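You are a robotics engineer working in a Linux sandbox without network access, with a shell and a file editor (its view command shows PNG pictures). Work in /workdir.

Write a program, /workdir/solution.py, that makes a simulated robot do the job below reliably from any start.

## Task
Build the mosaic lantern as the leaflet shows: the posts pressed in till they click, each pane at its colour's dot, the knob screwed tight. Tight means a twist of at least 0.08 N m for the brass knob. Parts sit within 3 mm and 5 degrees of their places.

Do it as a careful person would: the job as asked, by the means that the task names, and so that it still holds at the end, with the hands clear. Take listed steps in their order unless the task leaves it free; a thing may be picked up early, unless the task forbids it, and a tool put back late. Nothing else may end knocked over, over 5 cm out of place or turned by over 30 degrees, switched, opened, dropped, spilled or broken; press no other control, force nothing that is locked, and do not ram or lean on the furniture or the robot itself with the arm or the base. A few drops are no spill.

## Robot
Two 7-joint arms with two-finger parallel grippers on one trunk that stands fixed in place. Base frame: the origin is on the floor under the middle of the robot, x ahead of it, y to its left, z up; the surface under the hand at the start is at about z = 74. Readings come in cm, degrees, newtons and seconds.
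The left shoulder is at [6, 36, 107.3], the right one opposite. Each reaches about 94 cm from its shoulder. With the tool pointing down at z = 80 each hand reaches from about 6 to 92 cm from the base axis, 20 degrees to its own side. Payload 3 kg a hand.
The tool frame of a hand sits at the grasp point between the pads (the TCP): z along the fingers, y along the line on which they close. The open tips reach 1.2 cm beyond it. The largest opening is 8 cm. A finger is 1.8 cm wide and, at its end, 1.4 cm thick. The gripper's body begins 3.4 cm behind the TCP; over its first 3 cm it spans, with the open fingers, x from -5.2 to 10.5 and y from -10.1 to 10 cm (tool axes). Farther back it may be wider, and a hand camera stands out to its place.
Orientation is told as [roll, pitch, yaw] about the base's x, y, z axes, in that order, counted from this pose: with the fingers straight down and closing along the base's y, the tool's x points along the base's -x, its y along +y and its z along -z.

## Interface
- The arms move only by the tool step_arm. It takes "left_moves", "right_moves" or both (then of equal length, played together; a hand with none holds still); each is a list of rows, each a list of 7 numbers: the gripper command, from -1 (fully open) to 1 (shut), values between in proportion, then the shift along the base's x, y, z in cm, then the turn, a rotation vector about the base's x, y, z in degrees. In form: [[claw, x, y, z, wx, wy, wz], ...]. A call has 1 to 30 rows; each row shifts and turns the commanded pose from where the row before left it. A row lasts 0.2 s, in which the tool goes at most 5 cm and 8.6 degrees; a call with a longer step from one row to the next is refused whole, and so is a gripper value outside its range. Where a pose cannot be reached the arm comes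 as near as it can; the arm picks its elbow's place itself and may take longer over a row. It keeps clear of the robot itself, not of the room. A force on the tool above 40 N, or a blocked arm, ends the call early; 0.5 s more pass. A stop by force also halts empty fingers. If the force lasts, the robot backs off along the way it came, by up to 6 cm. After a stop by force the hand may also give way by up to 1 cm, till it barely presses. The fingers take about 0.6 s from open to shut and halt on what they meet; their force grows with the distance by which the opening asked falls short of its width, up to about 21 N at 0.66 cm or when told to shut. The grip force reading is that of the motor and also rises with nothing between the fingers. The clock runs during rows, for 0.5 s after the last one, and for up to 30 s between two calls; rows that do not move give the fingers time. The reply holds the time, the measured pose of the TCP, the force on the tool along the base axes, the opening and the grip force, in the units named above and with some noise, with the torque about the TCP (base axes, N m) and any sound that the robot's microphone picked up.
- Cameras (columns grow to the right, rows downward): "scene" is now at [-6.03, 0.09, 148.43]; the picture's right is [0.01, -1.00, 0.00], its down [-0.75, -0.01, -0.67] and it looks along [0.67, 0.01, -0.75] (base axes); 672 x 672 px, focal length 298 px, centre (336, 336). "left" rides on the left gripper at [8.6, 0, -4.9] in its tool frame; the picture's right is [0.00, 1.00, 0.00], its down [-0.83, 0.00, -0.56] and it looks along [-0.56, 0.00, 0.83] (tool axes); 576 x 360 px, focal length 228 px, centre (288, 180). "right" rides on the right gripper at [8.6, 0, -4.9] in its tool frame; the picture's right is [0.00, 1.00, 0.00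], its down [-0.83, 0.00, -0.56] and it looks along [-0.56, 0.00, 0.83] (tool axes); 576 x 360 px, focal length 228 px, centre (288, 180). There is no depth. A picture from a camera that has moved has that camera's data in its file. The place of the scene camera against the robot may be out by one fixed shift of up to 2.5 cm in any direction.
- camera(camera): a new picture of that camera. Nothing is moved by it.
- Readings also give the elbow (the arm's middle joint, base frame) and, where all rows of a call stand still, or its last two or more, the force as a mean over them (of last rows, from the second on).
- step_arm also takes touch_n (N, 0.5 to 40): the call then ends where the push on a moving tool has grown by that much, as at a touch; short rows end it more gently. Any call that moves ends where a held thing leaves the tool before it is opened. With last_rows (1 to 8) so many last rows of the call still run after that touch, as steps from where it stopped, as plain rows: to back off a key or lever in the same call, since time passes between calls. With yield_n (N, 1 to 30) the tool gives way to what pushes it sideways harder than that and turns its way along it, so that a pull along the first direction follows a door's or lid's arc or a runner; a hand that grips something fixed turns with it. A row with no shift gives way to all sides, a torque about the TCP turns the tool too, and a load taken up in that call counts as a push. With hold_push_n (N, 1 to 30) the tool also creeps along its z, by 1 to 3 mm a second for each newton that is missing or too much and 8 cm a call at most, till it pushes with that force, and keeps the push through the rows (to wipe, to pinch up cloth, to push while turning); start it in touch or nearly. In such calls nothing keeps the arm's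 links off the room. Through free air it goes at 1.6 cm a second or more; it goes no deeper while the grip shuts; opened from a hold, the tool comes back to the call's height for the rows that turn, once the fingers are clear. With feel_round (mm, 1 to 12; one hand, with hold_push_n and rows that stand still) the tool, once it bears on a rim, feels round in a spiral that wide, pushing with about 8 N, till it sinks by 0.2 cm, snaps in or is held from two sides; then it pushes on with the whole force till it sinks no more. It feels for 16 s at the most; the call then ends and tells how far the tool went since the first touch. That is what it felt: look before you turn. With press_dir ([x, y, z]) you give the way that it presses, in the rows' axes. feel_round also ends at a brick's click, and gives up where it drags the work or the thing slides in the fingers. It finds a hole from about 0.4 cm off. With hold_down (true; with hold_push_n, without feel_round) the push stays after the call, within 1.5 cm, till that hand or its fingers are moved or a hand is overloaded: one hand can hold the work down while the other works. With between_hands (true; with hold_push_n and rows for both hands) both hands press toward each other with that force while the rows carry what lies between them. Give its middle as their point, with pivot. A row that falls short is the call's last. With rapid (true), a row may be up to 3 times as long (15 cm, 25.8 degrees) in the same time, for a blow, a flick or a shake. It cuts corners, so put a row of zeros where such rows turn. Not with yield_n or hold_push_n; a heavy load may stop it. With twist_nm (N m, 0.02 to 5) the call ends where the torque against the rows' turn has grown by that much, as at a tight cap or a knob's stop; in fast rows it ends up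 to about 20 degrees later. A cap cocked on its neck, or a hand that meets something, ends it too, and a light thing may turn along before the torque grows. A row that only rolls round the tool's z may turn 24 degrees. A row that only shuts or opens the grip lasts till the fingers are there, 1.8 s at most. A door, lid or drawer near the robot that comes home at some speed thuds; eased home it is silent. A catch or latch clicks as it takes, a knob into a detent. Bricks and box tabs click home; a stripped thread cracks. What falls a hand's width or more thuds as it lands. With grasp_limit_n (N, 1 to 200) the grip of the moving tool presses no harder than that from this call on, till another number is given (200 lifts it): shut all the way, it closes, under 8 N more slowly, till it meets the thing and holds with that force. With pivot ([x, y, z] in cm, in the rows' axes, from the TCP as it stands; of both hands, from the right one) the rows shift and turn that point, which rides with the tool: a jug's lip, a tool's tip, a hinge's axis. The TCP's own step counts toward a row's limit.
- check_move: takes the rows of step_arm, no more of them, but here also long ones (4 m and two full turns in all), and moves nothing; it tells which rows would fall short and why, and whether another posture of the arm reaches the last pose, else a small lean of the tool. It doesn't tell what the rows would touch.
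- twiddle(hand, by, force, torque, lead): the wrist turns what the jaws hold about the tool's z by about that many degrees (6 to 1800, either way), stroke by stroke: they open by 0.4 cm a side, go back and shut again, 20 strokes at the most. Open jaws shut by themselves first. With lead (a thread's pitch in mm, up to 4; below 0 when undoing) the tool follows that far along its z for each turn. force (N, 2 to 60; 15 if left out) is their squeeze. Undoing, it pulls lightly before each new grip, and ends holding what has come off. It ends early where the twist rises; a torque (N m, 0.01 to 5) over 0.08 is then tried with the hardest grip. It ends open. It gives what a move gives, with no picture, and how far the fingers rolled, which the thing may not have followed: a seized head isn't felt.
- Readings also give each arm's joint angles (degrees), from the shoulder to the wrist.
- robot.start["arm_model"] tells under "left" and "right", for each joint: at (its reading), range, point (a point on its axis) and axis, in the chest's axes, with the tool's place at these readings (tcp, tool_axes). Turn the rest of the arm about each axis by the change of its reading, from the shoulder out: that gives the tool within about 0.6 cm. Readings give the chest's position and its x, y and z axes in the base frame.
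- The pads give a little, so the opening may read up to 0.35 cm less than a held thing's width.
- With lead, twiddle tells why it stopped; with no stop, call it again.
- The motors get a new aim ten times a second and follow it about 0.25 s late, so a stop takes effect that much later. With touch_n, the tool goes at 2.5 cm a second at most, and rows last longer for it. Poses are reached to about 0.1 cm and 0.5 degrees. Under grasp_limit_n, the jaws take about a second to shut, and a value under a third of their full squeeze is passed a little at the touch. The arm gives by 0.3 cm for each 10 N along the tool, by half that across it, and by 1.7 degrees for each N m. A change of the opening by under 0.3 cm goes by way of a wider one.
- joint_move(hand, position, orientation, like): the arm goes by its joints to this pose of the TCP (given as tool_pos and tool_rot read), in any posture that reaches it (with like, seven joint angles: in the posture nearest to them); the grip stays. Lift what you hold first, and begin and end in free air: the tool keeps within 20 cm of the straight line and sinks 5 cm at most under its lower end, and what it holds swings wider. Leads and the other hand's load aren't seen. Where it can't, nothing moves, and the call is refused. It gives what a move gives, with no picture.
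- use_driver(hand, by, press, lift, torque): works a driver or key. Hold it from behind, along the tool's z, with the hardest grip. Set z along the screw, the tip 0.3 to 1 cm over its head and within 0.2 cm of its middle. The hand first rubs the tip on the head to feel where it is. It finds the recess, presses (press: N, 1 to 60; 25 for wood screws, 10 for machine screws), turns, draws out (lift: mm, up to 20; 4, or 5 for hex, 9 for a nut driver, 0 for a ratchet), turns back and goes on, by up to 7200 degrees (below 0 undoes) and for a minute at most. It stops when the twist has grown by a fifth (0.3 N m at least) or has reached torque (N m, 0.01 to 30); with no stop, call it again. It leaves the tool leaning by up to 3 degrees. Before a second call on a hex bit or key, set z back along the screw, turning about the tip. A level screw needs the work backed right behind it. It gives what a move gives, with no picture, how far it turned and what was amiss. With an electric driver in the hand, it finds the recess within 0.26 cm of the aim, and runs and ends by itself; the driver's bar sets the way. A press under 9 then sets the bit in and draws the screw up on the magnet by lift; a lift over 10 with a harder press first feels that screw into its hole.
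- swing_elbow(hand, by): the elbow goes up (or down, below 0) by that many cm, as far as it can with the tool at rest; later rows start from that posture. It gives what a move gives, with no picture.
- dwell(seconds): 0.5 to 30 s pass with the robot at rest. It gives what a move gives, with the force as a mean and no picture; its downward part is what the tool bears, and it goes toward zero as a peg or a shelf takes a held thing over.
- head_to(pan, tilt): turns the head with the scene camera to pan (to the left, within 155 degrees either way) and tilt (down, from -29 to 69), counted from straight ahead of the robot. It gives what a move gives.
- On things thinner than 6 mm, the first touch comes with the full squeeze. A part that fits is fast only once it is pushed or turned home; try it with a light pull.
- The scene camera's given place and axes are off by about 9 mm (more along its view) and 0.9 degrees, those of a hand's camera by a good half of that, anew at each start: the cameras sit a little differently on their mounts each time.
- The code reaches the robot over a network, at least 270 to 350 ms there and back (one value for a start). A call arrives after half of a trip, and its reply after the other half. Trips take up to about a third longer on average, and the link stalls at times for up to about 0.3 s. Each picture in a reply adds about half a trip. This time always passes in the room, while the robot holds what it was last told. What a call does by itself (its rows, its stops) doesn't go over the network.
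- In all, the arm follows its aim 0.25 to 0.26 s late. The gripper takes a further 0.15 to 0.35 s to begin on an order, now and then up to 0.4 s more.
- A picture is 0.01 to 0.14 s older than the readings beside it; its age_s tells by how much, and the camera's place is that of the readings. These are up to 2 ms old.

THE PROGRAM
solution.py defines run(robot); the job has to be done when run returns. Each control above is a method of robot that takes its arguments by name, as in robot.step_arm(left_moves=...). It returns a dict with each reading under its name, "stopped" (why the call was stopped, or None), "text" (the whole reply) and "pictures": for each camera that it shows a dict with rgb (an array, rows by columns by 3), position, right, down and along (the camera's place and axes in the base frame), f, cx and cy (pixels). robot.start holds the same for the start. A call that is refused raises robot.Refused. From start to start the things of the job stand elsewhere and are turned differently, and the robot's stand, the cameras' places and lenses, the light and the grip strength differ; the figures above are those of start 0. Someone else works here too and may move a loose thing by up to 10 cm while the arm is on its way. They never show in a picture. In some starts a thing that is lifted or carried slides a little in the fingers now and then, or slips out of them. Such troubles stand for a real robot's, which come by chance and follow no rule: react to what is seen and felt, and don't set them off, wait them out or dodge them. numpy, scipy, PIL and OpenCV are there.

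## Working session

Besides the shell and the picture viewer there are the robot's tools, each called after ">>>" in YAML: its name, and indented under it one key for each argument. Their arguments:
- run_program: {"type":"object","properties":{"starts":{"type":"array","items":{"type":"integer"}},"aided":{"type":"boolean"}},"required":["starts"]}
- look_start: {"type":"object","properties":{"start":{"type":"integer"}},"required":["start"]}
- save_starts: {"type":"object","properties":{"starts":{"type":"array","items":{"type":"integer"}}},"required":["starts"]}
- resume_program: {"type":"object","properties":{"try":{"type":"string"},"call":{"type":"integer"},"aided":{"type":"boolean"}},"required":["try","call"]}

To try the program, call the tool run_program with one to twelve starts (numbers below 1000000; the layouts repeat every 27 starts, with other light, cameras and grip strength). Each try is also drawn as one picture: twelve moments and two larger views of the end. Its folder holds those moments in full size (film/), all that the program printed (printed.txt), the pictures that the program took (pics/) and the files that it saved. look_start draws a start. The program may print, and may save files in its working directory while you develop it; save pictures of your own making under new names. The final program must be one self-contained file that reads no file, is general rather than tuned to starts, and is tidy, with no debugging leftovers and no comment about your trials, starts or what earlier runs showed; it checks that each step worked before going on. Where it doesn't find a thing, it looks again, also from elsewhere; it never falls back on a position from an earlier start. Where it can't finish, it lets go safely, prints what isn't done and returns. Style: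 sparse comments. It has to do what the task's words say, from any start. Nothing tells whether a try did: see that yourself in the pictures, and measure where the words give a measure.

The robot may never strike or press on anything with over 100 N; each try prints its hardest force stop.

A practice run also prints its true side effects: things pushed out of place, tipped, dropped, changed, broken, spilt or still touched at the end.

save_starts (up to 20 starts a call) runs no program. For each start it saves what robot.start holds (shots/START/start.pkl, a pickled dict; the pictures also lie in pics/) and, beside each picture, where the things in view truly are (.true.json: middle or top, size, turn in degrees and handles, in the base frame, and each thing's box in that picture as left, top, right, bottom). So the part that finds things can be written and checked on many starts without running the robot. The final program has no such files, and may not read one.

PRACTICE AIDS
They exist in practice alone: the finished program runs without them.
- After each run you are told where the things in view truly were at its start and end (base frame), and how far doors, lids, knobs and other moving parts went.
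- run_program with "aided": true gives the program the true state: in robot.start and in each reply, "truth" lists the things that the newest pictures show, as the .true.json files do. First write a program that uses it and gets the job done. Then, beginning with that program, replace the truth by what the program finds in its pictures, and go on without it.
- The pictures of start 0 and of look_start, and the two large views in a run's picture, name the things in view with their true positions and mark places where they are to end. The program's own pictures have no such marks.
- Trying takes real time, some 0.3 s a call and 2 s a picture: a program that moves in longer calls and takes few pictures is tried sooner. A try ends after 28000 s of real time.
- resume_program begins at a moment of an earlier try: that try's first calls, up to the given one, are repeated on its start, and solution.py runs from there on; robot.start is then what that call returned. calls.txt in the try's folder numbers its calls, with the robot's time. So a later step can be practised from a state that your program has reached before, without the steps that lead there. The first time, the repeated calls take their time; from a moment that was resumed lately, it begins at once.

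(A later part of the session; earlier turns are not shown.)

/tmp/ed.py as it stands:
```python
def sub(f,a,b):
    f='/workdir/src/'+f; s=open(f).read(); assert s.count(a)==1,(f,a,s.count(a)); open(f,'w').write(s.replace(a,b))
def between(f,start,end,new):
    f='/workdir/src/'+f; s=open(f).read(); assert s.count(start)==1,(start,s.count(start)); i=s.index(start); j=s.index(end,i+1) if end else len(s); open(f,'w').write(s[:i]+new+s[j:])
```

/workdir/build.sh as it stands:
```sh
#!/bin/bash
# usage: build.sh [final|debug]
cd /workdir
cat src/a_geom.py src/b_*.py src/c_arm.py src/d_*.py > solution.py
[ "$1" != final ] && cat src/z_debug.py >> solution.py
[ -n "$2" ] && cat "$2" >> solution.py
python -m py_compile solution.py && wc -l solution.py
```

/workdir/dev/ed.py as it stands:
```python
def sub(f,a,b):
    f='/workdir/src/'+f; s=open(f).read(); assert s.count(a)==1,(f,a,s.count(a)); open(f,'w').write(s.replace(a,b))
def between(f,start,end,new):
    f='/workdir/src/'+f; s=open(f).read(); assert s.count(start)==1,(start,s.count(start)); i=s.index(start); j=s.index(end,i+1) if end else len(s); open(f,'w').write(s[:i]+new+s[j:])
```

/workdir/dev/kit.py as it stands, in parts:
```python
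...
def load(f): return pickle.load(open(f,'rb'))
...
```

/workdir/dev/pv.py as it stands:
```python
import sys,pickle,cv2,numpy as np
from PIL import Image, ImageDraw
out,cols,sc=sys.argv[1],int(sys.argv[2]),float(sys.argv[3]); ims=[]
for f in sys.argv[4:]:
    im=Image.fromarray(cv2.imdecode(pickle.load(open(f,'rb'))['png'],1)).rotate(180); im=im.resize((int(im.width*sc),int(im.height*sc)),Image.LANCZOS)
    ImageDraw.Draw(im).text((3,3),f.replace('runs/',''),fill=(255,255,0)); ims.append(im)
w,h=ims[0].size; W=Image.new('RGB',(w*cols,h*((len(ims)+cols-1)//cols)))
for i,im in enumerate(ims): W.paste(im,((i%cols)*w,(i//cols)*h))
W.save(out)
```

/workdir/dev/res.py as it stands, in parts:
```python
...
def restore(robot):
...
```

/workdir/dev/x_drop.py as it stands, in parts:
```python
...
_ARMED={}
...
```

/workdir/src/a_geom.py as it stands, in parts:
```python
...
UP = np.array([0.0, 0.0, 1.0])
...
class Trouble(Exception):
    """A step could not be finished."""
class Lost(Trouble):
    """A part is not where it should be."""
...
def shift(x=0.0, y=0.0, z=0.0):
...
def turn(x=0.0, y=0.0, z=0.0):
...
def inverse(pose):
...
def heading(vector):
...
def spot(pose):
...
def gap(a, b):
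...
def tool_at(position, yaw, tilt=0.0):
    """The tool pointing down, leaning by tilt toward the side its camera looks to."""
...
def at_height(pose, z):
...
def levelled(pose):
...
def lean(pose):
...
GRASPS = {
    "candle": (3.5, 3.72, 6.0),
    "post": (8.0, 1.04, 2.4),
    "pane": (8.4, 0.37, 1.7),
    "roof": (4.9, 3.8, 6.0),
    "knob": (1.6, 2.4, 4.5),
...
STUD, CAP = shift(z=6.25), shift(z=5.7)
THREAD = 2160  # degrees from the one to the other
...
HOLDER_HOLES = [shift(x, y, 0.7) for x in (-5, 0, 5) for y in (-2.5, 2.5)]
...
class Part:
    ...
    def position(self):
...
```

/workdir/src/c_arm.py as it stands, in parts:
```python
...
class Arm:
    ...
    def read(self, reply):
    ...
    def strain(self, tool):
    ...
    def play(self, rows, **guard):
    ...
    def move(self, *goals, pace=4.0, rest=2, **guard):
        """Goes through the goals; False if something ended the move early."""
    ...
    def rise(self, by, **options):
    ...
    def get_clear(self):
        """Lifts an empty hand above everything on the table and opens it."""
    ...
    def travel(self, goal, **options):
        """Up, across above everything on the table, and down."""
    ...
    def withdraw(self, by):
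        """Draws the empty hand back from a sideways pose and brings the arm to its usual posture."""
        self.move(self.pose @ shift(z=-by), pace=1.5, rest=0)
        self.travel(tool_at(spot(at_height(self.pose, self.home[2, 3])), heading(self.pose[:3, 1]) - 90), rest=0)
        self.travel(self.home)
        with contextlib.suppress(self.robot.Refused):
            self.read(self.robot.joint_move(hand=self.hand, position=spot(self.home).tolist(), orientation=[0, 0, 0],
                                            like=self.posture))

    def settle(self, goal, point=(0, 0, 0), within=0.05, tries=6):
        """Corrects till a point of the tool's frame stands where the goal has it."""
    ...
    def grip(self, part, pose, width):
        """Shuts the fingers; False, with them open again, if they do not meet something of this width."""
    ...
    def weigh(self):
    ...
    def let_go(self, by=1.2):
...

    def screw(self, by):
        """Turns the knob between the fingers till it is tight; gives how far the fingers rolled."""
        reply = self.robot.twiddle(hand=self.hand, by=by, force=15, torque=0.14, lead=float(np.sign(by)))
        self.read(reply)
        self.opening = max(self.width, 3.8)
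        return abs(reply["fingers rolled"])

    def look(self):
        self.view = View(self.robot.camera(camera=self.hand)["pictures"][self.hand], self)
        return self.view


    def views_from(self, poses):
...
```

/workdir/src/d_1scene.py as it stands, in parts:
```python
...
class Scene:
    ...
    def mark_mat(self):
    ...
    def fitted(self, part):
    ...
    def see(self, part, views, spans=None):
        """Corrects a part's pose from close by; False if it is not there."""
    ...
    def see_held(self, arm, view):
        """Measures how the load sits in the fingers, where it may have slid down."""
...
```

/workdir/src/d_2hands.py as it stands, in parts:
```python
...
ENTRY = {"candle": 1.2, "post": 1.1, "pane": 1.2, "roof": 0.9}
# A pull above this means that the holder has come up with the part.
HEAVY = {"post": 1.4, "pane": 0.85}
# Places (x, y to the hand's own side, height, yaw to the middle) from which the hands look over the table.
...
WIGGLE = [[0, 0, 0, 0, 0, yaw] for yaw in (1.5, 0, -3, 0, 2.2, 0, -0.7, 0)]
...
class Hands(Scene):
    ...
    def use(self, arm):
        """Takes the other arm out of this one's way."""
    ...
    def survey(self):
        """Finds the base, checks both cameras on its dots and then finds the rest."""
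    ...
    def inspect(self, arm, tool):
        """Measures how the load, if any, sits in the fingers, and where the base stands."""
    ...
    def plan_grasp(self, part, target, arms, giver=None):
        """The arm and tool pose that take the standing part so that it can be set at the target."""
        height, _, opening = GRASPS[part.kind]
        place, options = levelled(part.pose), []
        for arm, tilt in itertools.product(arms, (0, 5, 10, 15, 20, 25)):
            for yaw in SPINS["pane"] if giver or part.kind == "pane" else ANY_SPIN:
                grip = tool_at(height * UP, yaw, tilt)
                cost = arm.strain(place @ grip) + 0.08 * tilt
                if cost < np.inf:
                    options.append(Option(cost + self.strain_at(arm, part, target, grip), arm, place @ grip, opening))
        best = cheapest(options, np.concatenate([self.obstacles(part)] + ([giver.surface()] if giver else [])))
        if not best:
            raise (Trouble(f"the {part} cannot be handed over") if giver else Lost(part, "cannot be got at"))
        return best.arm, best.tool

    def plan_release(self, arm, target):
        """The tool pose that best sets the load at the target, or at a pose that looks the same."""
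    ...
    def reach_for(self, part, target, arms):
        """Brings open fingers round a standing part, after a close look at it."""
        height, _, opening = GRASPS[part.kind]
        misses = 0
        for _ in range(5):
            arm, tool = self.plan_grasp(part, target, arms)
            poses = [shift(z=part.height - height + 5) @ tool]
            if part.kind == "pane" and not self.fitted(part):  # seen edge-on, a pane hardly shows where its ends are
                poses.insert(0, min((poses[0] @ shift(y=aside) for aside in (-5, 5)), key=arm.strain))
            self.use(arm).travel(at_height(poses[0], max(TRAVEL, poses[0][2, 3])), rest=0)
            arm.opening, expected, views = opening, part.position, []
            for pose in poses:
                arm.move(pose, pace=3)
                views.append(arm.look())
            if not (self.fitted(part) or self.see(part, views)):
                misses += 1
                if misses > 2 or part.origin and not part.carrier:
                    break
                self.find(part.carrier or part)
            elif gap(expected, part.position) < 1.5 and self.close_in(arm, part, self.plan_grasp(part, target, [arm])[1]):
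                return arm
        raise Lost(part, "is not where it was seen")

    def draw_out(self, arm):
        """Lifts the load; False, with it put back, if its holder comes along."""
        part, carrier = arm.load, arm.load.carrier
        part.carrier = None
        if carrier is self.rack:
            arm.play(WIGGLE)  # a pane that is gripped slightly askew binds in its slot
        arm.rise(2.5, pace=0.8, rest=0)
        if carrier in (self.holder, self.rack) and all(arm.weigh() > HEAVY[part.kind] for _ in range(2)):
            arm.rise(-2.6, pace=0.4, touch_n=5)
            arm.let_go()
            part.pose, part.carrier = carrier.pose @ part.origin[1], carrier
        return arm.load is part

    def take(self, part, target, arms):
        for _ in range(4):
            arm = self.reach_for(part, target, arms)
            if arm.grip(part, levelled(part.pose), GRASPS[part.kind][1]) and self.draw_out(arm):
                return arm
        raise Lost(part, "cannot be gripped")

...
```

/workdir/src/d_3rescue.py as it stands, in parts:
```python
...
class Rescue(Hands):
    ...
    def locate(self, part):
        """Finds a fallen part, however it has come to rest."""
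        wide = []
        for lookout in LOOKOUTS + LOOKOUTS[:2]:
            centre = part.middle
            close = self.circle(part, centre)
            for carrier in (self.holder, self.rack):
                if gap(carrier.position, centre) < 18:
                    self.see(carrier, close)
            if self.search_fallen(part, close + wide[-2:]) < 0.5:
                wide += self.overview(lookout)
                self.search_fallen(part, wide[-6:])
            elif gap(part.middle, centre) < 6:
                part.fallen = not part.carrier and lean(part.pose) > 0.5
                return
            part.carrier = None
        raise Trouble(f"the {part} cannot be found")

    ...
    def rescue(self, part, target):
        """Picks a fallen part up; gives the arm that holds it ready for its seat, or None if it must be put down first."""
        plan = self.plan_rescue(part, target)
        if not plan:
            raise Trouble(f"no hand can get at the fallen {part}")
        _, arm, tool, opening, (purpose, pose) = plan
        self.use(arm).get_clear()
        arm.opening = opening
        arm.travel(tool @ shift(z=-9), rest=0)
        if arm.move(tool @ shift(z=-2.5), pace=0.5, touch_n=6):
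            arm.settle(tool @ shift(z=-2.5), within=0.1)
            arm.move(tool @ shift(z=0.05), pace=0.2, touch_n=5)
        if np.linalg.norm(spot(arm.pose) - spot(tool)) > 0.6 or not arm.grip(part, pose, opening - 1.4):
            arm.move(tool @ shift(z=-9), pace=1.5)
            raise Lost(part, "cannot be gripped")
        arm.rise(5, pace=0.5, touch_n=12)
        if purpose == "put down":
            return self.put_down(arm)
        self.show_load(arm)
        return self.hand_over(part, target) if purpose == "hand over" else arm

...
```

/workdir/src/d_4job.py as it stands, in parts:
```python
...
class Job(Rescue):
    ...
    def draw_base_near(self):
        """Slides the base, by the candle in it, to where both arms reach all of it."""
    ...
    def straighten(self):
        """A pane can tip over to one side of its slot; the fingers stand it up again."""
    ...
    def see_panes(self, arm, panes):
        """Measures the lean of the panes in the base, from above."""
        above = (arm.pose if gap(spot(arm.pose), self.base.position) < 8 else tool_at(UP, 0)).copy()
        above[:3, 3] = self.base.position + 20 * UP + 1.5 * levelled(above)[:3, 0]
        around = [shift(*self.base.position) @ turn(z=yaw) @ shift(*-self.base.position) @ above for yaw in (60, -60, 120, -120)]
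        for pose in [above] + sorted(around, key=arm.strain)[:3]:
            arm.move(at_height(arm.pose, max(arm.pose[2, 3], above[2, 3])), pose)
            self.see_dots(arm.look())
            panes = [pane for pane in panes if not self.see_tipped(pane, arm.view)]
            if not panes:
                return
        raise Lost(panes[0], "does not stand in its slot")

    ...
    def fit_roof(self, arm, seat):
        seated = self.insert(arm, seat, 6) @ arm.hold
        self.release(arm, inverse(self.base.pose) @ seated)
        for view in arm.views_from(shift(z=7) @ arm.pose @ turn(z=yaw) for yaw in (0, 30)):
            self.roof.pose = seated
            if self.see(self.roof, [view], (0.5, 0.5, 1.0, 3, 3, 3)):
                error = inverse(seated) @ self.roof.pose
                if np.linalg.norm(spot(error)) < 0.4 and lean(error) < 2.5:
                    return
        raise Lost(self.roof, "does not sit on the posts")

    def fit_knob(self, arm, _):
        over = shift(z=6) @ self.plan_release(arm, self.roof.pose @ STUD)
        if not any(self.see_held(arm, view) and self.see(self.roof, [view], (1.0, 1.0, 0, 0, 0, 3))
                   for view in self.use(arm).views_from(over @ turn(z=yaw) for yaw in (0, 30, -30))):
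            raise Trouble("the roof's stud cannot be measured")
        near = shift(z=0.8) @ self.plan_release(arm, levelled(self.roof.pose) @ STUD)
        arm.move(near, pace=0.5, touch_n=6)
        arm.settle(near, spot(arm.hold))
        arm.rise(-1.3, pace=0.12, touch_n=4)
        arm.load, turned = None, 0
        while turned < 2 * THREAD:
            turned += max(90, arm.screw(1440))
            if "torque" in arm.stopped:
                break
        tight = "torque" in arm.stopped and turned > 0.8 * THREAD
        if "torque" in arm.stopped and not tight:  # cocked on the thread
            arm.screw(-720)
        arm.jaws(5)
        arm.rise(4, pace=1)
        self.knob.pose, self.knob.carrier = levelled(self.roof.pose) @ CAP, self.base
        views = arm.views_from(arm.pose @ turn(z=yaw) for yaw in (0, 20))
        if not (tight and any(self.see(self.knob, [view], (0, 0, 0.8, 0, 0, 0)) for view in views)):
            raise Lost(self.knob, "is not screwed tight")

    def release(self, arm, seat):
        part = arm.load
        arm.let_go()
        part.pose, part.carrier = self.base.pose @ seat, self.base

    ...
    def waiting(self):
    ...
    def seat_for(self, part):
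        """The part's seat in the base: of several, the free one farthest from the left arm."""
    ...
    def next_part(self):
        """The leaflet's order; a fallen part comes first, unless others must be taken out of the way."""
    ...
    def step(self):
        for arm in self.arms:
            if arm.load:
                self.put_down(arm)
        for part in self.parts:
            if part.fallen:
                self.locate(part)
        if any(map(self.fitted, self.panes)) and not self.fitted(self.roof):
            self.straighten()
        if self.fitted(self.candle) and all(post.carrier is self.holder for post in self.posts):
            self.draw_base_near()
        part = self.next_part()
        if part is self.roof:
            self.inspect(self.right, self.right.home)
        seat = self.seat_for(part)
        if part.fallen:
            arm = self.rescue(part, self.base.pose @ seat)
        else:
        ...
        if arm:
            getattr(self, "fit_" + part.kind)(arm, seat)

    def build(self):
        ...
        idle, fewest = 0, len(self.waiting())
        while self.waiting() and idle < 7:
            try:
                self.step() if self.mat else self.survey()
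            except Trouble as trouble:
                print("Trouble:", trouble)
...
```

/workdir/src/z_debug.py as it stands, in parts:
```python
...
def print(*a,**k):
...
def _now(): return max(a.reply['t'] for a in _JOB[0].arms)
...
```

```bash
cd /workdir; cat > /tmp/e3.py <<'PYEOF'
exec(open('/workdir/dev/ed.py').read())
between('d_2hands.py','    def draw_out(','    def take(','''    def draw_out(self, arm):
        """Lifts the load; False, with it put back, if what it stood in comes along."""
        part, pose = arm.load, arm.load.pose
        if part.kind == "pane" and part.upright:
            arm.play(WIGGLE)  # gripped slightly askew, a pane binds in its slot
        carrier, part.carrier = part.carrier, None
        arm.rise(2.5, pace=0.8, rest=0)
        if part.kind in HEAVY and all(arm.weigh() > HEAVY[part.kind] for _ in range(2)):
            arm.rise(-2.6, pace=0.4, touch_n=5)
            arm.let_go()
            part.pose, part.carrier = pose, carrier
        return arm.load is part

''')
sub('d_2hands.py','''# A pull above this means that the holder has come up with the part.
HEAVY = {"post": 1.4, "pane": 0.85}''','''# A pull above this means that something else has come up with the part.
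HEAVY = {"post": 1.4, "pane": 0.85, "knob": 1.4}''')
sub('d_2hands.py','''            arm.play(WIGGLE)  # gripped slightly askew, a pane binds in its slot
        carrier, part.carrier = part.carrier, None
''','''            arm.play(WIGGLE)  # gripped slightly askew, a pane binds in its slot
        carrier, part.carrier = part.carrier, None
''')
sub('d_2hands.py','if misses > 2 or part.origin and not part.carrier:','if misses > 2:')
sub('d_2hands.py','''                cost = arm.strain(place @ grip) + 0.08 * tilt
''','''                cost = arm.strain(place @ grip) + 0.08 * tilt + (arm is self.left)
''')
sub('d_3rescue.py','''part.fallen = not part.carrier and lean(part.pose) > 0.5''','''part.fallen = not part.carrier if part.origin else lean(part.pose) > 0.5''')
sub('d_3rescue.py','''        if np.linalg.norm(spot(arm.pose) - spot(tool)) > 0.6 or not arm.grip(part, pose, opening - 1.4):
            arm.move(tool @ shift(z=-9), pace=1.5)
            raise Lost(part, "cannot be gripped")
        arm.rise(5, pace=0.5, touch_n=12)
''','''        there = np.linalg.norm(spot(arm.pose) - spot(tool)) < 0.6
        if not (there and arm.grip(part, pose, opening - 1.4) and self.draw_out(arm)):
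            arm.move(tool @ shift(z=-9), pace=1.5)
            raise Lost(part, "cannot be gripped")
        arm.rise(7, pace=1.2, rest=0)
''')
sub('c_arm.py','''        self.travel(tool_at(spot(at_height(self.pose, self.home[2, 3])), heading(self.pose[:3, 1]) - 90), rest=0)
''','''        halfway = tool_at((spot(self.pose) + spot(self.home)) / 2, heading(self.pose[:3, 1]) - 90)
        self.travel(at_height(halfway, self.home[2, 3]), rest=0)
''')
sub('d_4job.py','else tool_at(UP, 0)).copy()','else arm.home).copy()')
sub('d_4job.py','''arm.views_from(shift(z=7) @ arm.pose @ turn(z=yaw) for yaw in (0, 30))''','''arm.views_from([shift(z=7) @ arm.pose @ turn(z=yaw) for yaw in (0, 30)])''')
between('d_4job.py','    def fit_knob(','    def release(','''    def set_on_stud(self, arm):
        over = shift(z=6) @ self.plan_release(arm, self.roof.pose @ STUD)
        views = self.use(arm).views_from(over @ turn(z=yaw) for yaw in (0, 30, -30))
        if not any(self.see_held(arm, view) and self.see(self.roof, [view], (1.0, 1.0, 0, 0, 0, 3)) for view in views):
            raise Trouble("the roof's stud cannot be measured")
        near = shift(z=0.8) @ self.plan_release(arm, levelled(self.roof.pose) @ STUD)
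        arm.move(near, pace=0.5, touch_n=6)
        arm.settle(near, spot(arm.hold))
        arm.rise(-1.3, pace=0.12, touch_n=4)
        arm.load = None

    def fit_knob(self, arm, _):
        """A knob that is tight too early, or never, has not taken the thread well and is started once more."""
        for least in (0.8 * THREAD, 0.5 * THREAD):
            self.set_on_stud(arm)
            if arm.screw(1.6 * THREAD) > least and "torque" in arm.stopped:
                self.knob.pose, self.knob.carrier = levelled(self.roof.pose) @ CAP, self.base
                return arm.get_clear()
            arm.screw(-1.4 * THREAD)
            if not (arm.grip(self.knob, arm.pose @ arm.hold, GRASPS["knob"][1]) and self.draw_out(arm)):
                raise Lost(self.knob, "is not screwed tight")
        raise Trouble("the knob does not take the thread")

''')
between('c_arm.py','    def screw(self','    def look(self','''    def screw(self, most):
        """Turns the knob till it is tight or (below 0) has come off; gives how far the fingers rolled."""
        way, rolled = float(np.sign(most)), 0
        while rolled < abs(most):
            reply = self.robot.twiddle(hand=self.hand, by=1440 * way, force=15, torque=0.14 if way > 0 else 0.5, lead=way)
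            self.read(reply)
            rolled += max(abs(reply["fingers rolled"]), 100)
            if "torque" in self.stopped or self.width < 3:
                break
        self.opening = 4.5
        return rolled

''')
between('d_4job.py','        if any(map(self.fitted, self.panes))','        seat = self.seat_for(part)\n        if part.fallen','''        in_sight = gap(self.roof.position, self.base.position) > 10 and not any(part.fallen for part in self.parts)
        if in_sight and any(map(self.fitted, self.panes)):
            self.straighten()
        if in_sight and self.fitted(self.candle) and not any(map(self.fitted, self.posts)):
            self.draw_base_near()
        part = self.next_part()
        if in_sight and part is self.roof:
            self.inspect(self.right, self.right.home)
''')
sub('d_4job.py','''                self.step() if self.mat else self.survey()
''','''                if not self.mat:
                    self.survey()
                self.step()
''')
sub('d_4job.py','idle < 7','idle < 6')
PYEOF
python /tmp/e3.py; cat > /tmp/t5.py <<'EOF'
def run(robot):
    job=restore(robot); job.mark_mat()
    for p in job.posts+job.panes:
        c=job.holder if p.kind=='post' else job.rack
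        if p.carrier is c: p.origin=(c,inverse(c.pose)@levelled(p.pose))
        else:
            used=[q.position for q in job.posts if q.carrier is c]
            p.origin=(c,max(HOLDER_HOLES,key=lambda h:min(gap(spot(c.pose@h),u) for u in used)))
            if not p.carrier: p.fallen=True; print('fallen',p.position)
    for _ in range(3):
        try: job.step()
        except Trouble as t:
            print('T',t)
            if isinstance(t,Lost): t.part.fallen,t.part.carrier=True,None
        print(_now(),len(job.waiting()))
EOF
python dev/res.py runs/023_start21/v026_overview.pkl /tmp/t5.py
```

```text
1771 solution.py
```

>>> resume_program:
  try: "023_start21"
  call: 114
  aided: true

```text
start 21: the program ran to its end; ended at 452 s after 97 calls; force stops 0; side effects: none; picture: runs/032_start21/film.png
truly, at the start (base frame, cm): lantern base middle [78.4, 2.7, 74.9], turned -86.0 degrees; pillar candle middle [61.0, 5.9, 77.3], turned 81.0 degrees; lantern roof middle [83.0, -14.8, 77.2], turned -90.0 degrees; yellow mosaic pane middle [85.8, 33.5, 79.4], turned 2.0 degrees; green mosaic pane middle [85.7, 37.1, 79.4], turned 2.0 degrees; purple mosaic pane middle [86.0, 29.9, 79.4], turned 2.0 degrees; yellow mosaic pane middle [86.2, 22.7, 79.4], turned 2.0 degrees; green mosaic pane middle [86.4, 19.1, 79.4], turned 2.0 degrees; purple mosaic pane middle [86.1, 26.3, 79.4], turned 2.0 degrees; brass knob middle [62.9, -25.4, 75.3], turned -107.0 degrees; brass post middle [71.9, 32.0, 79.8], turned -111.0 degrees; brass post middle [70.1, 27.3, 79.8], turned -111.0 degrees; brass post middle [68.3, 22.6, 79.8], turned -111.0 degrees; brass post middle [76.5, 30.2, 79.8], turned -111.0 degrees; brass post middle [74.8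, 25.5, 79.8], turned -111.0 degrees; brass post middle [73.0, 20.8, 79.8], turned -111.0 degrees
truly, at the end (base frame, cm): lantern base middle [68.6, 3.5, 74.9], turned -87.0 degrees; pillar candle middle [68.6, 3.6, 77.9], turned 82.0 degrees; lantern roof middle [83.0, -14.8, 77.2], turned -90.0 degrees; yellow mosaic pane middle [85.8, 33.5, 79.4], turned 2.0 degrees; green mosaic pane middle [85.7, 37.1, 79.4], turned 2.0 degrees; purple mosaic pane middle [86.0, 29.9, 79.4], turned 2.0 degrees; yellow mosaic pane middle [86.2, 22.7, 79.4], turned 2.0 degrees; green mosaic pane middle [86.4, 19.1, 79.4], turned 2.0 degrees; purple mosaic pane middle [86.1, 26.3, 79.4], turned 2.0 degrees; brass knob middle [62.9, -25.4, 75.3], turned -107.0 degrees; brass post middle [73.6, 6.8, 79.9], turned -132.0 degrees; brass post middle [68.9, -2.5, 79.9], turned -15.0 degrees; brass post middle [73.9, 0.8, 79.9], turned -147.0 degrees; brass post middle [76.5, 30.2, 79.8], turned -111.0 degrees; brass post middle [74.8, 25.5, 79.8], turned -111.0 degrees; brass post middle [73.0, 20.8, 79.8], turned -111.0 degrees
fallen [69.75252431 24.03499063 74.        ]
   fallen 239.4 post q0.79 n4 [64.7 30.2 74.6] in None ERR [ 0.01  0.08 -0.05] tilt 90.0/90
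   fallen 264.0 post q0.75 n4 [64.7 30.2 74.6] in None ERR [-0.02  0.09 -0.05] tilt 90.0/90
   plan post (np.float64(11.7), 'left', 'put down', array([63.7, 32.8, 75.3]), 'slant', 0, 'on part', array([-0.8,  0. ,  8. ]))
   plan post (np.float64(11.7), 'left', 'put down', array([63.7, 32.8, 75.3]), 'slant', 0, 'on part', array([-0.8,  0. ,  8. ]))
312.5 13
   fallen 328.8 post q0.68 n4 [ 63.9 -14.8  74.6] in None ERR [-0.02  0.05  0.05] tilt 90.0/90
   plan post (np.float64(4.5), 'right', 'hand over', array([ 63.9, -18. ,  75.3]), 'slant', 0, 'on part', array([-0.8,  0. ,  2. ]))
   plan post (np.float64(4.5), 'right', 'hand over', array([ 63.9, -18. ,  75.3]), 'slant', 0, 'on part', array([-0.8,  0. ,  2. ]))
   shown 368.1 post q0.71 [2.   0.02 0.49] ERR [-0.09  0.   -0.1 ] tilt 0.8/0
416.3 12
452.2 11
```

```bash
cd /workdir; ls src; grep -h "weigh\|STOP\|heard" runs/032_start21/log.txt | cut -c1-220; grep -n "rescue\|put_down\|hand_over\|withdraw" runs/032_start21/log.txt | cut -c1-175 | head -60
```

```text
a_geom.py
b_vision.py
b_wshape.py
c_arm.py
d_1scene.py
d_2hands.py
d_3rescue.py
d_4job.py
z_debug.py
287.1 l weigh<draw_out<rescue p[63.54, 32.73, 77.68] r[0.0, 0.1, -69.8] F[0.4, 0.1, 0.0] M[-0.09, -0.07, -0.62] T[0.01, 0.02, -0.03] w0.97 j4 118.7 j7 -47.4 
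   weigh post 0.62
351.0 r weigh<draw_out<rescue p[63.74, -18.16, 77.56] r[0.3, 0.0, 90.4] F[-1.1, 0.3, -1.4] M[0.14, -0.01, -0.21] T[-0.04, 0.01, -0.02] w0.98 j4 110.7 j7 -45.7 
   weigh post 0.21
414.6 l enter<insert<fit_post p[68.84, -2.46, 82.55] r[0.3, 0.0, -27.6] F[0.2, 1.1, 0.5] M T[-0.09, 0.02, 0.0] w1.02 j4 77.6 j7 7.9 heard: snap stopped in row 17 (left hand): TOUCH
433.8 l weigh<draw_out<take p[71.88, 31.89, 85.13] r[-0.2, -0.1, -21.1] F[-0.6, -1.2, 0.7] M[-0.02, 0.09, -0.34] T[-0.03, 0.02, -0.01] w0.99 j4 101.7 j7 -16.8 
   weigh post 0.34
450.1 l enter<insert<fit_post p[73.57, 6.83, 82.65] r[-0.2, -0.3, -41.9] F[0.2, 0.6, -0.1] M T[0.03, -0.04, -0.03] w0.99 j4 78.2 j7 -14.5 heard: snap stopped in row 17 (left hand): TOUCH
28:268.6 l get_clear<rescue p[66.23, 32.17, 97.38] r[0.1, -0.1, -120.8] F[0.4, 0.5, -1.2] M T[-0.02, -0.02, 0.0] w7.98 j4 112.7 j7 -106.5 
29:271.7 l travel<rescue p[63.48, 32.84, 84.64] r[-0.1, 0.1, -69.7] F[0.4, 0.0, -0.7] M T[-0.01, 0.03, -0.01] w2.47 j4 121.0 j7 -51.2 
30:275.8 l rescue p[63.98, 33.1, 77.62] r[0.0, 0.1, -69.3] F[0.6, 0.3, 0.1] M[0.18, 0.12, -0.1] T[0.0, -0.01, 0.03] w2.47 j4 117.8 j7 -47.4 
31:277.0 l settle<rescue p[63.64, 32.73, 77.82] r[0.0, 0.1, -69.3] F[-0.3, -0.1, 0.7] M T[0.0, -0.01, -0.01] w2.47 j4 118.6 j7 -47.0 
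32:278.3 l settle<rescue p[63.72, 32.91, 77.84] r[0.0, 0.1, -69.3] F[-0.4, 0.0, 0.6] M T[0.01, -0.01, 0.0] w2.47 j4 118.4 j7 -47.2 
33:282.2 l rescue p[63.63, 32.81, 75.23] r[0.0, 0.1, -69.8] F[1.0, 0.2, 0.5] M[-0.17, 0.12, 0.77] T[0.0, -0.02, 0.0] w2.47 j4 117.3 j7 -46.3 
34:283.6 l jaws<grip<rescue p[63.63, 32.8, 75.23] r[0.0, 0.1, -69.7] F[-0.1, -0.1, -0.3] M[0.23, 0.09, 0.29] T[-0.01, -0.01, 0.05] w0.97 j4 117.3 j7 -46.3 
35:285.3 l draw_out<rescue p[63.52, 32.73, 77.7] r[0.0, 0.1, -69.8] F[0.3, 0.2, -0.7] M T[0.0, -0.04, -0.03] w0.97 j4 118.8 j7 -47.4 
36:287.1 l weigh<draw_out<rescue p[63.54, 32.73, 77.68] r[0.0, 0.1, -69.8] F[0.4, 0.1, 0.0] M[-0.09, -0.07, -0.62] T[0.01, 0.02, -0.03] w0.97 j4 118.7 j7 -47.4 
38:289.2 l rescue p[63.67, 32.83, 84.68] r[0.0, 0.1, -69.7] F[-0.3, -1.0, -0.6] M T[0.01, 0.04, -0.01] w0.97 j4 120.7 j7 -51.6 
39:296.6 l travel<put_down<rescue p[64.06, -12.05, 78.99] r[0.2, -0.4, -90.1] F[0.1, 0.1, -0.7] M[0.77, -0.03, -0.5] T[0.03, -0.01, -0.02] w0.97 j4 68.8 j7 -35.5 
40:300.4 l put_down<rescue p[63.88, -11.98, 75.26] r[0.1, 0.1, -90.1] F[0.9, 0.4, -0.4] M T[0.03, -0.01, -0.01] w0.97 j4 66.6 j7 -35.4 stopped in row 14 (left hand): TOUCH
41:302.2 l jaws<let_go<put_down<rescue p[63.87, -11.99, 75.26] r[0.1, 0.1, -89.6] F[0.3, 0.1, 0.4] M[-0.11, 0.13, 0.06] T[-0.01, 0.02, 0.01] w2.16 j4 66.6 j7 -35.0 
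42:303.9 l withdraw<put_down<rescue p[63.85, -11.96, 80.43] r[0.1, 0.1, -89.6] F[-0.1, 0.5, -0.2] M T[-0.05, -0.01, 0.0] w2.16 j4 69.9 j7 -35.1 
43:307.0 l travel<withdraw<put_down<rescue p[56.14, 14.96, 103.69] r[-0.1, -0.2, -89.7] F[0.5, 0.0, 0.7] M T[-0.03, 0.0, 0.0] w2.16 j4 122.2 j7 -66.0 
44:310.6 l travel<withdraw<put_down<rescue p[47.9, 42.03, 104.4] r[-0.3, 0.1, 0.1] F[1.2, 0.2, 0.6] M[0.06, 0.09, 0.02] T[-0.02, 0.03, 0.01] w2.16 j4 143.4 j7 -18.8 
45:312.5 l withdraw<put_down<rescue p[47.99, 42.01, 103.96] r[-0.1, 0.0, 0.0] F[-0.3, 0.0, -0.3] M T[0.01, 0.0, -0.03] w2.16 j4 144.0 j7 -10.1 
58:332.5 r get_clear<rescue p[65.98, -16.45, 97.51] r[-0.1, 0.1, 134.9] F[-0.1, -0.3, 0.5] M T[0.0, 0.01, 0.0] w7.97 j4 104.9 j7 -95.4 
59:335.2 r travel<rescue p[63.45, -17.99, 84.49] r[0.3, 0.0, 90.4] F[-1.1, -0.5, 0.5] M T[0.04, -0.03, 0.0] w2.48 j4 113.5 j7 -48.9 
60:339.3 r rescue p[64.31, -18.04, 77.72] r[-0.2, -0.1, 90.0] F[0.2, -0.5, 0.0] M[0.37, -0.29, 0.22] T[0.01, 0.01, 0.0] w2.48 j4 109.9 j7 -45.7 
61:340.6 r settle<rescue p[63.84, -17.85, 77.79] r[-0.2, -0.1, 90.0] F[0.9, 0.0, 0.5] M T[0.02, 0.03, 0.03] w2.48 j4 110.8 j7 -45.2 
62:342.0 r settle<rescue p[63.85, -18.04, 77.72] r[-0.2, -0.1, 89.9] F[-1.0, -0.2, 0.4] M T[-0.01, -0.01, 0.03] w2.48 j4 110.8 j7 -44.8 
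63:345.9 r rescue p[63.84, -18.05, 75.24] r[0.3, 0.0, 90.4] F[1.2, -0.4, 1.7] M[-0.03, -0.25, 0.97] T[0.03, -0.03, -0.01] w2.49 j4 109.2 j7 -44.6 
64:347.4 r jaws<grip<rescue p[63.84, -18.06, 75.24] r[0.3, 0.0, 90.4] F[0.9, -1.0, 0.2] M[0.23, -0.11, 0.42] T[-0.02, 0.0, -0.01] w0.98 j4 109.2 j7 -44.6 
65:349.1 r draw_out<rescue p[63.73, -18.16, 77.58] r[0.3, 0.0, 90.5] F[0.8, -0.2, 0.2] M T[-0.02, 0.03, 0.0] w0.98 j4 110.8 j7 -45.8 
66:351.0 r weigh<draw_out<rescue p[63.74, -18.16, 77.56] r[0.3, 0.0, 90.4] F[-1.1, 0.3, -1.4] M[0.14, -0.01, -0.21] T[-0.04, 0.01, -0.02] w0.98 j4 110.7 j7 -45.7 
68:353.1 r rescue p[63.71, -18.09, 84.63] r[0.4, 0.0, 90.4] F[0.0, -0.4, 0.5] M T[0.01, -0.03, 0.03] w0.98 j4 113.2 j7 -49.5 
69:355.4 r show_load<rescue p[63.74, -18.13, 101.21] r[0.3, 0.0, 90.4] F[1.4, -0.3, -0.1] M T[-0.01, 0.0, 0.0] w0.98 j4 109.7 j7 -58.9 
70:359.3 r travel<show_load<rescue p[60.05, -6.13, 100.75] r[-1.9, -89.9, 101.6] F[0.1, 0.1, 0.3] M[-0.04, 0.22, -0.39] T[0.01, -0.01, 0.01] w0.98 j4 119.1 j7 -105.6 
71:362.4 l travel<views_from<show_load<rescue p[48.6, 4.82, 112.01] r[0.1, -14.9, -41.8] F[-0.5, 0.6, 0.4] M[0.45, -0.9, 0.02] T[0.01, 0.0, -0.02] w7.98 j4 129.8 j7 -13.0 
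73:365.3 l travel<views_from<show_load<rescue p[57.59, 9.26, 111.91] r[0.0, -15.0, -80.4] F[-0.3, 0.9, 0.1] M[0.25, -0.01, -0.19] T[0.0, 0.01, 0.03] w7.98 j4 114.6 j7 -63.2 
75:368.1 l travel<views_from<show_load<rescue p[66.94, 7.45, 112.04] r[-0.1, -15.1, -117.9] F[0.0, 0.4, 0.6] M[0.07, -0.15, 0.22] T[-0.01, 0.0, -0.01] w7.98 j4 81.1 j7 -96.7 
78:370.7 r hand_over<rescue p[60.1, -6.06, 100.83] r[-171.3, -89.6, -89.1] F[0.4, -0.4, -0.9] M[-0.21, -0.2, -0.54] T[-0.01, 0.0, 0.02] w0.98 j4 119.0 j7 -105.9 
79:375.6 l hand_over<rescue p[60.01, -5.46, 113.75] r[0.1, 0.0, 9.8] F[-0.3, 0.1, 0.0] M T[-0.01, 0.0, 0.03] w2.41 j4 76.9 j7 48.5 
80:376.7 l close_in<hand_over<rescue p[60.03, -5.57, 110.96] r[0.0, 0.0, 9.7] F[0.4, -0.2, -0.1] M T[0.01, 0.01, 0.02] w2.41 j4 80.7 j7 48.5 
81:379.6 l close_in<hand_over<rescue p[59.94, -5.43, 106.84] r[0.0, 0.0, 9.3] F[-0.8, 0.5, 0.0] M T[0.01, 0.0, -0.01] w2.41 j4 86.1 j7 48.2 
82:380.9 l settle<close_in<hand_over<rescue p[59.94, -5.43, 106.83] r[0.0, 0.0, 9.3] F[0.4, -0.3, 0.3] M T[-0.04, 0.0, 0.01] w2.41 j4 86.1 j7 48.2 
83:382.1 l settle<close_in<hand_over<rescue p[59.96, -5.61, 106.77] r[0.0, 0.0, 9.3] F[-0.1, 0.8, 0.5] M T[0.02, -0.03, 0.0] w2.41 j4 85.9 j7 48.3 
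84:383.7 l jaws<grip<hand_over<rescue p[59.98, -5.61, 106.78] r[0.3, 0.0, 9.3] F[-0.6, 1.9, -0.7] M[-0.05, 0.77, 0.27] T[0.12, 0.04, -0.01] w1.02 j4 85.6 j7 48.4 
85:385.2 r jaws<let_go<hand_over<rescue p[60.09, -6.1, 100.82] r[-171.4, -89.2, -88.9] F[0.4, 0.6, 0.0] M[-0.06, -0.67, 0.23] T[0.01, 0.04, 0.0] w2.99 j4 119.0 j7 -106.1 
86:388.1 r withdraw<hand_over<rescue p[62.55, -19.65, 100.62] r[-172.5, -89.2, -87.9] F[-0.6, -0.1, 0.3] M T[0.03, 0.03, -0.04] w2.99 j4 114.3 j7 -104.6 
87:391.3 r travel<withdraw<hand_over<rescue p[55.26, -30.88, 104.02] r[0.2, 0.3, 99.4] F[0.2, 0.3, -0.4] M T[-0.02, 0.0, -0.03] w2.99 j4 130.3 j7 -75.7 
88:395.2 r travel<withdraw<hand_over<rescue p[47.83, -42.06, 104.07] r[0.0, -0.3, 0.1] F[0.0, 0.1, 0.9] M[0.04, -0.12, 0.09] T[0.02, 0.01, -0.01] w2.99 j4 143.4 j7 10.6 
89:399.9 r withdraw<hand_over<rescue p[48.02, -41.98, 103.97] r[-0.1, 0.0, -0.2] F[-0.1, -0.5, 0.4] M T[-0.01, 0.03, -0.01] w2.99 j4 144.0 j7 -13.3 
```

```bash
cd /workdir; ls runs/032_start21/*.pkl | tr '\n' ' '; python dev/pv.py /tmp/a.png 3 0.7 runs/032_start21/v*show_load.pkl
```

```text
runs/032_start21/v001_circle.pkl runs/032_start21/v002_circle.pkl runs/032_start21/v003_circle.pkl runs/032_start21/v004_circle.pkl runs/032_start21/v005_circle.pkl runs/032_start21/v006_circle.pkl runs/032_start21/v007_circle.pkl runs/032_start21/v008_circle.pkl runs/032_start21/v009_circle.pkl runs/032_start21/v010_circle.pkl runs/032_start21/v011_circle.pkl runs/032_start21/v012_circle.pkl runs/032_start21/v013_show_load.pkl runs/032_start21/v014_show_load.pkl runs/032_start21/v015_show_load.pkl runs/032_start21/v016_inspect.pkl runs/032_start21/v017_reach_for.pkl runs/032_start21/v018_inspect.pkl 
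```

```bash
cd /workdir; cat > /tmp/e4.py <<'PYEOF'
exec(open('/workdir/dev/ed.py').read())
sub('d_2hands.py','HEAVY = {"post": 1.4, "pane": 0.85, "knob": 1.4}','HEAVY = {"post": 1.1, "pane": 0.85, "knob": 1.1}')
sub('d_3rescue.py','arm.travel(tool @ shift(z=-9), rest=0)','arm.travel(tool @ shift(z=-9))')
PYEOF
python /tmp/e4.py; cat dev/x_drop.py > dev/x_job.py; cat >> dev/x_job.py <<'EOF'
_PLAN={}
_take0=Hands.take
def _take(self,part,*a):
    if not _PLAN:
        rng=_PLAN['rng']=np.random.default_rng(int(self.base.position[0]*1e5)%100000)
        for p in [self.posts[rng.integers(6)],*[self.panes[i] for i in rng.choice(6,2,replace=False)],[self.candle,self.knob,self.roof][rng.integers(3)]]: _PLAN[p]=int(rng.integers(2,13))
    arm=_take0(self,part,*a)
    if part in _PLAN: _ARMED[part]=_PLAN.pop(part)
    return arm
Hands.take=_take
_insert0=Hands.enter
def _enter(self,arm,*a):
    _ARMED.pop(arm.load,None); return _insert0(self,arm,*a)
Hands.enter=_enter
EOF
./build.sh debug dev/x_job.py
```

```text
1779 solution.py
```

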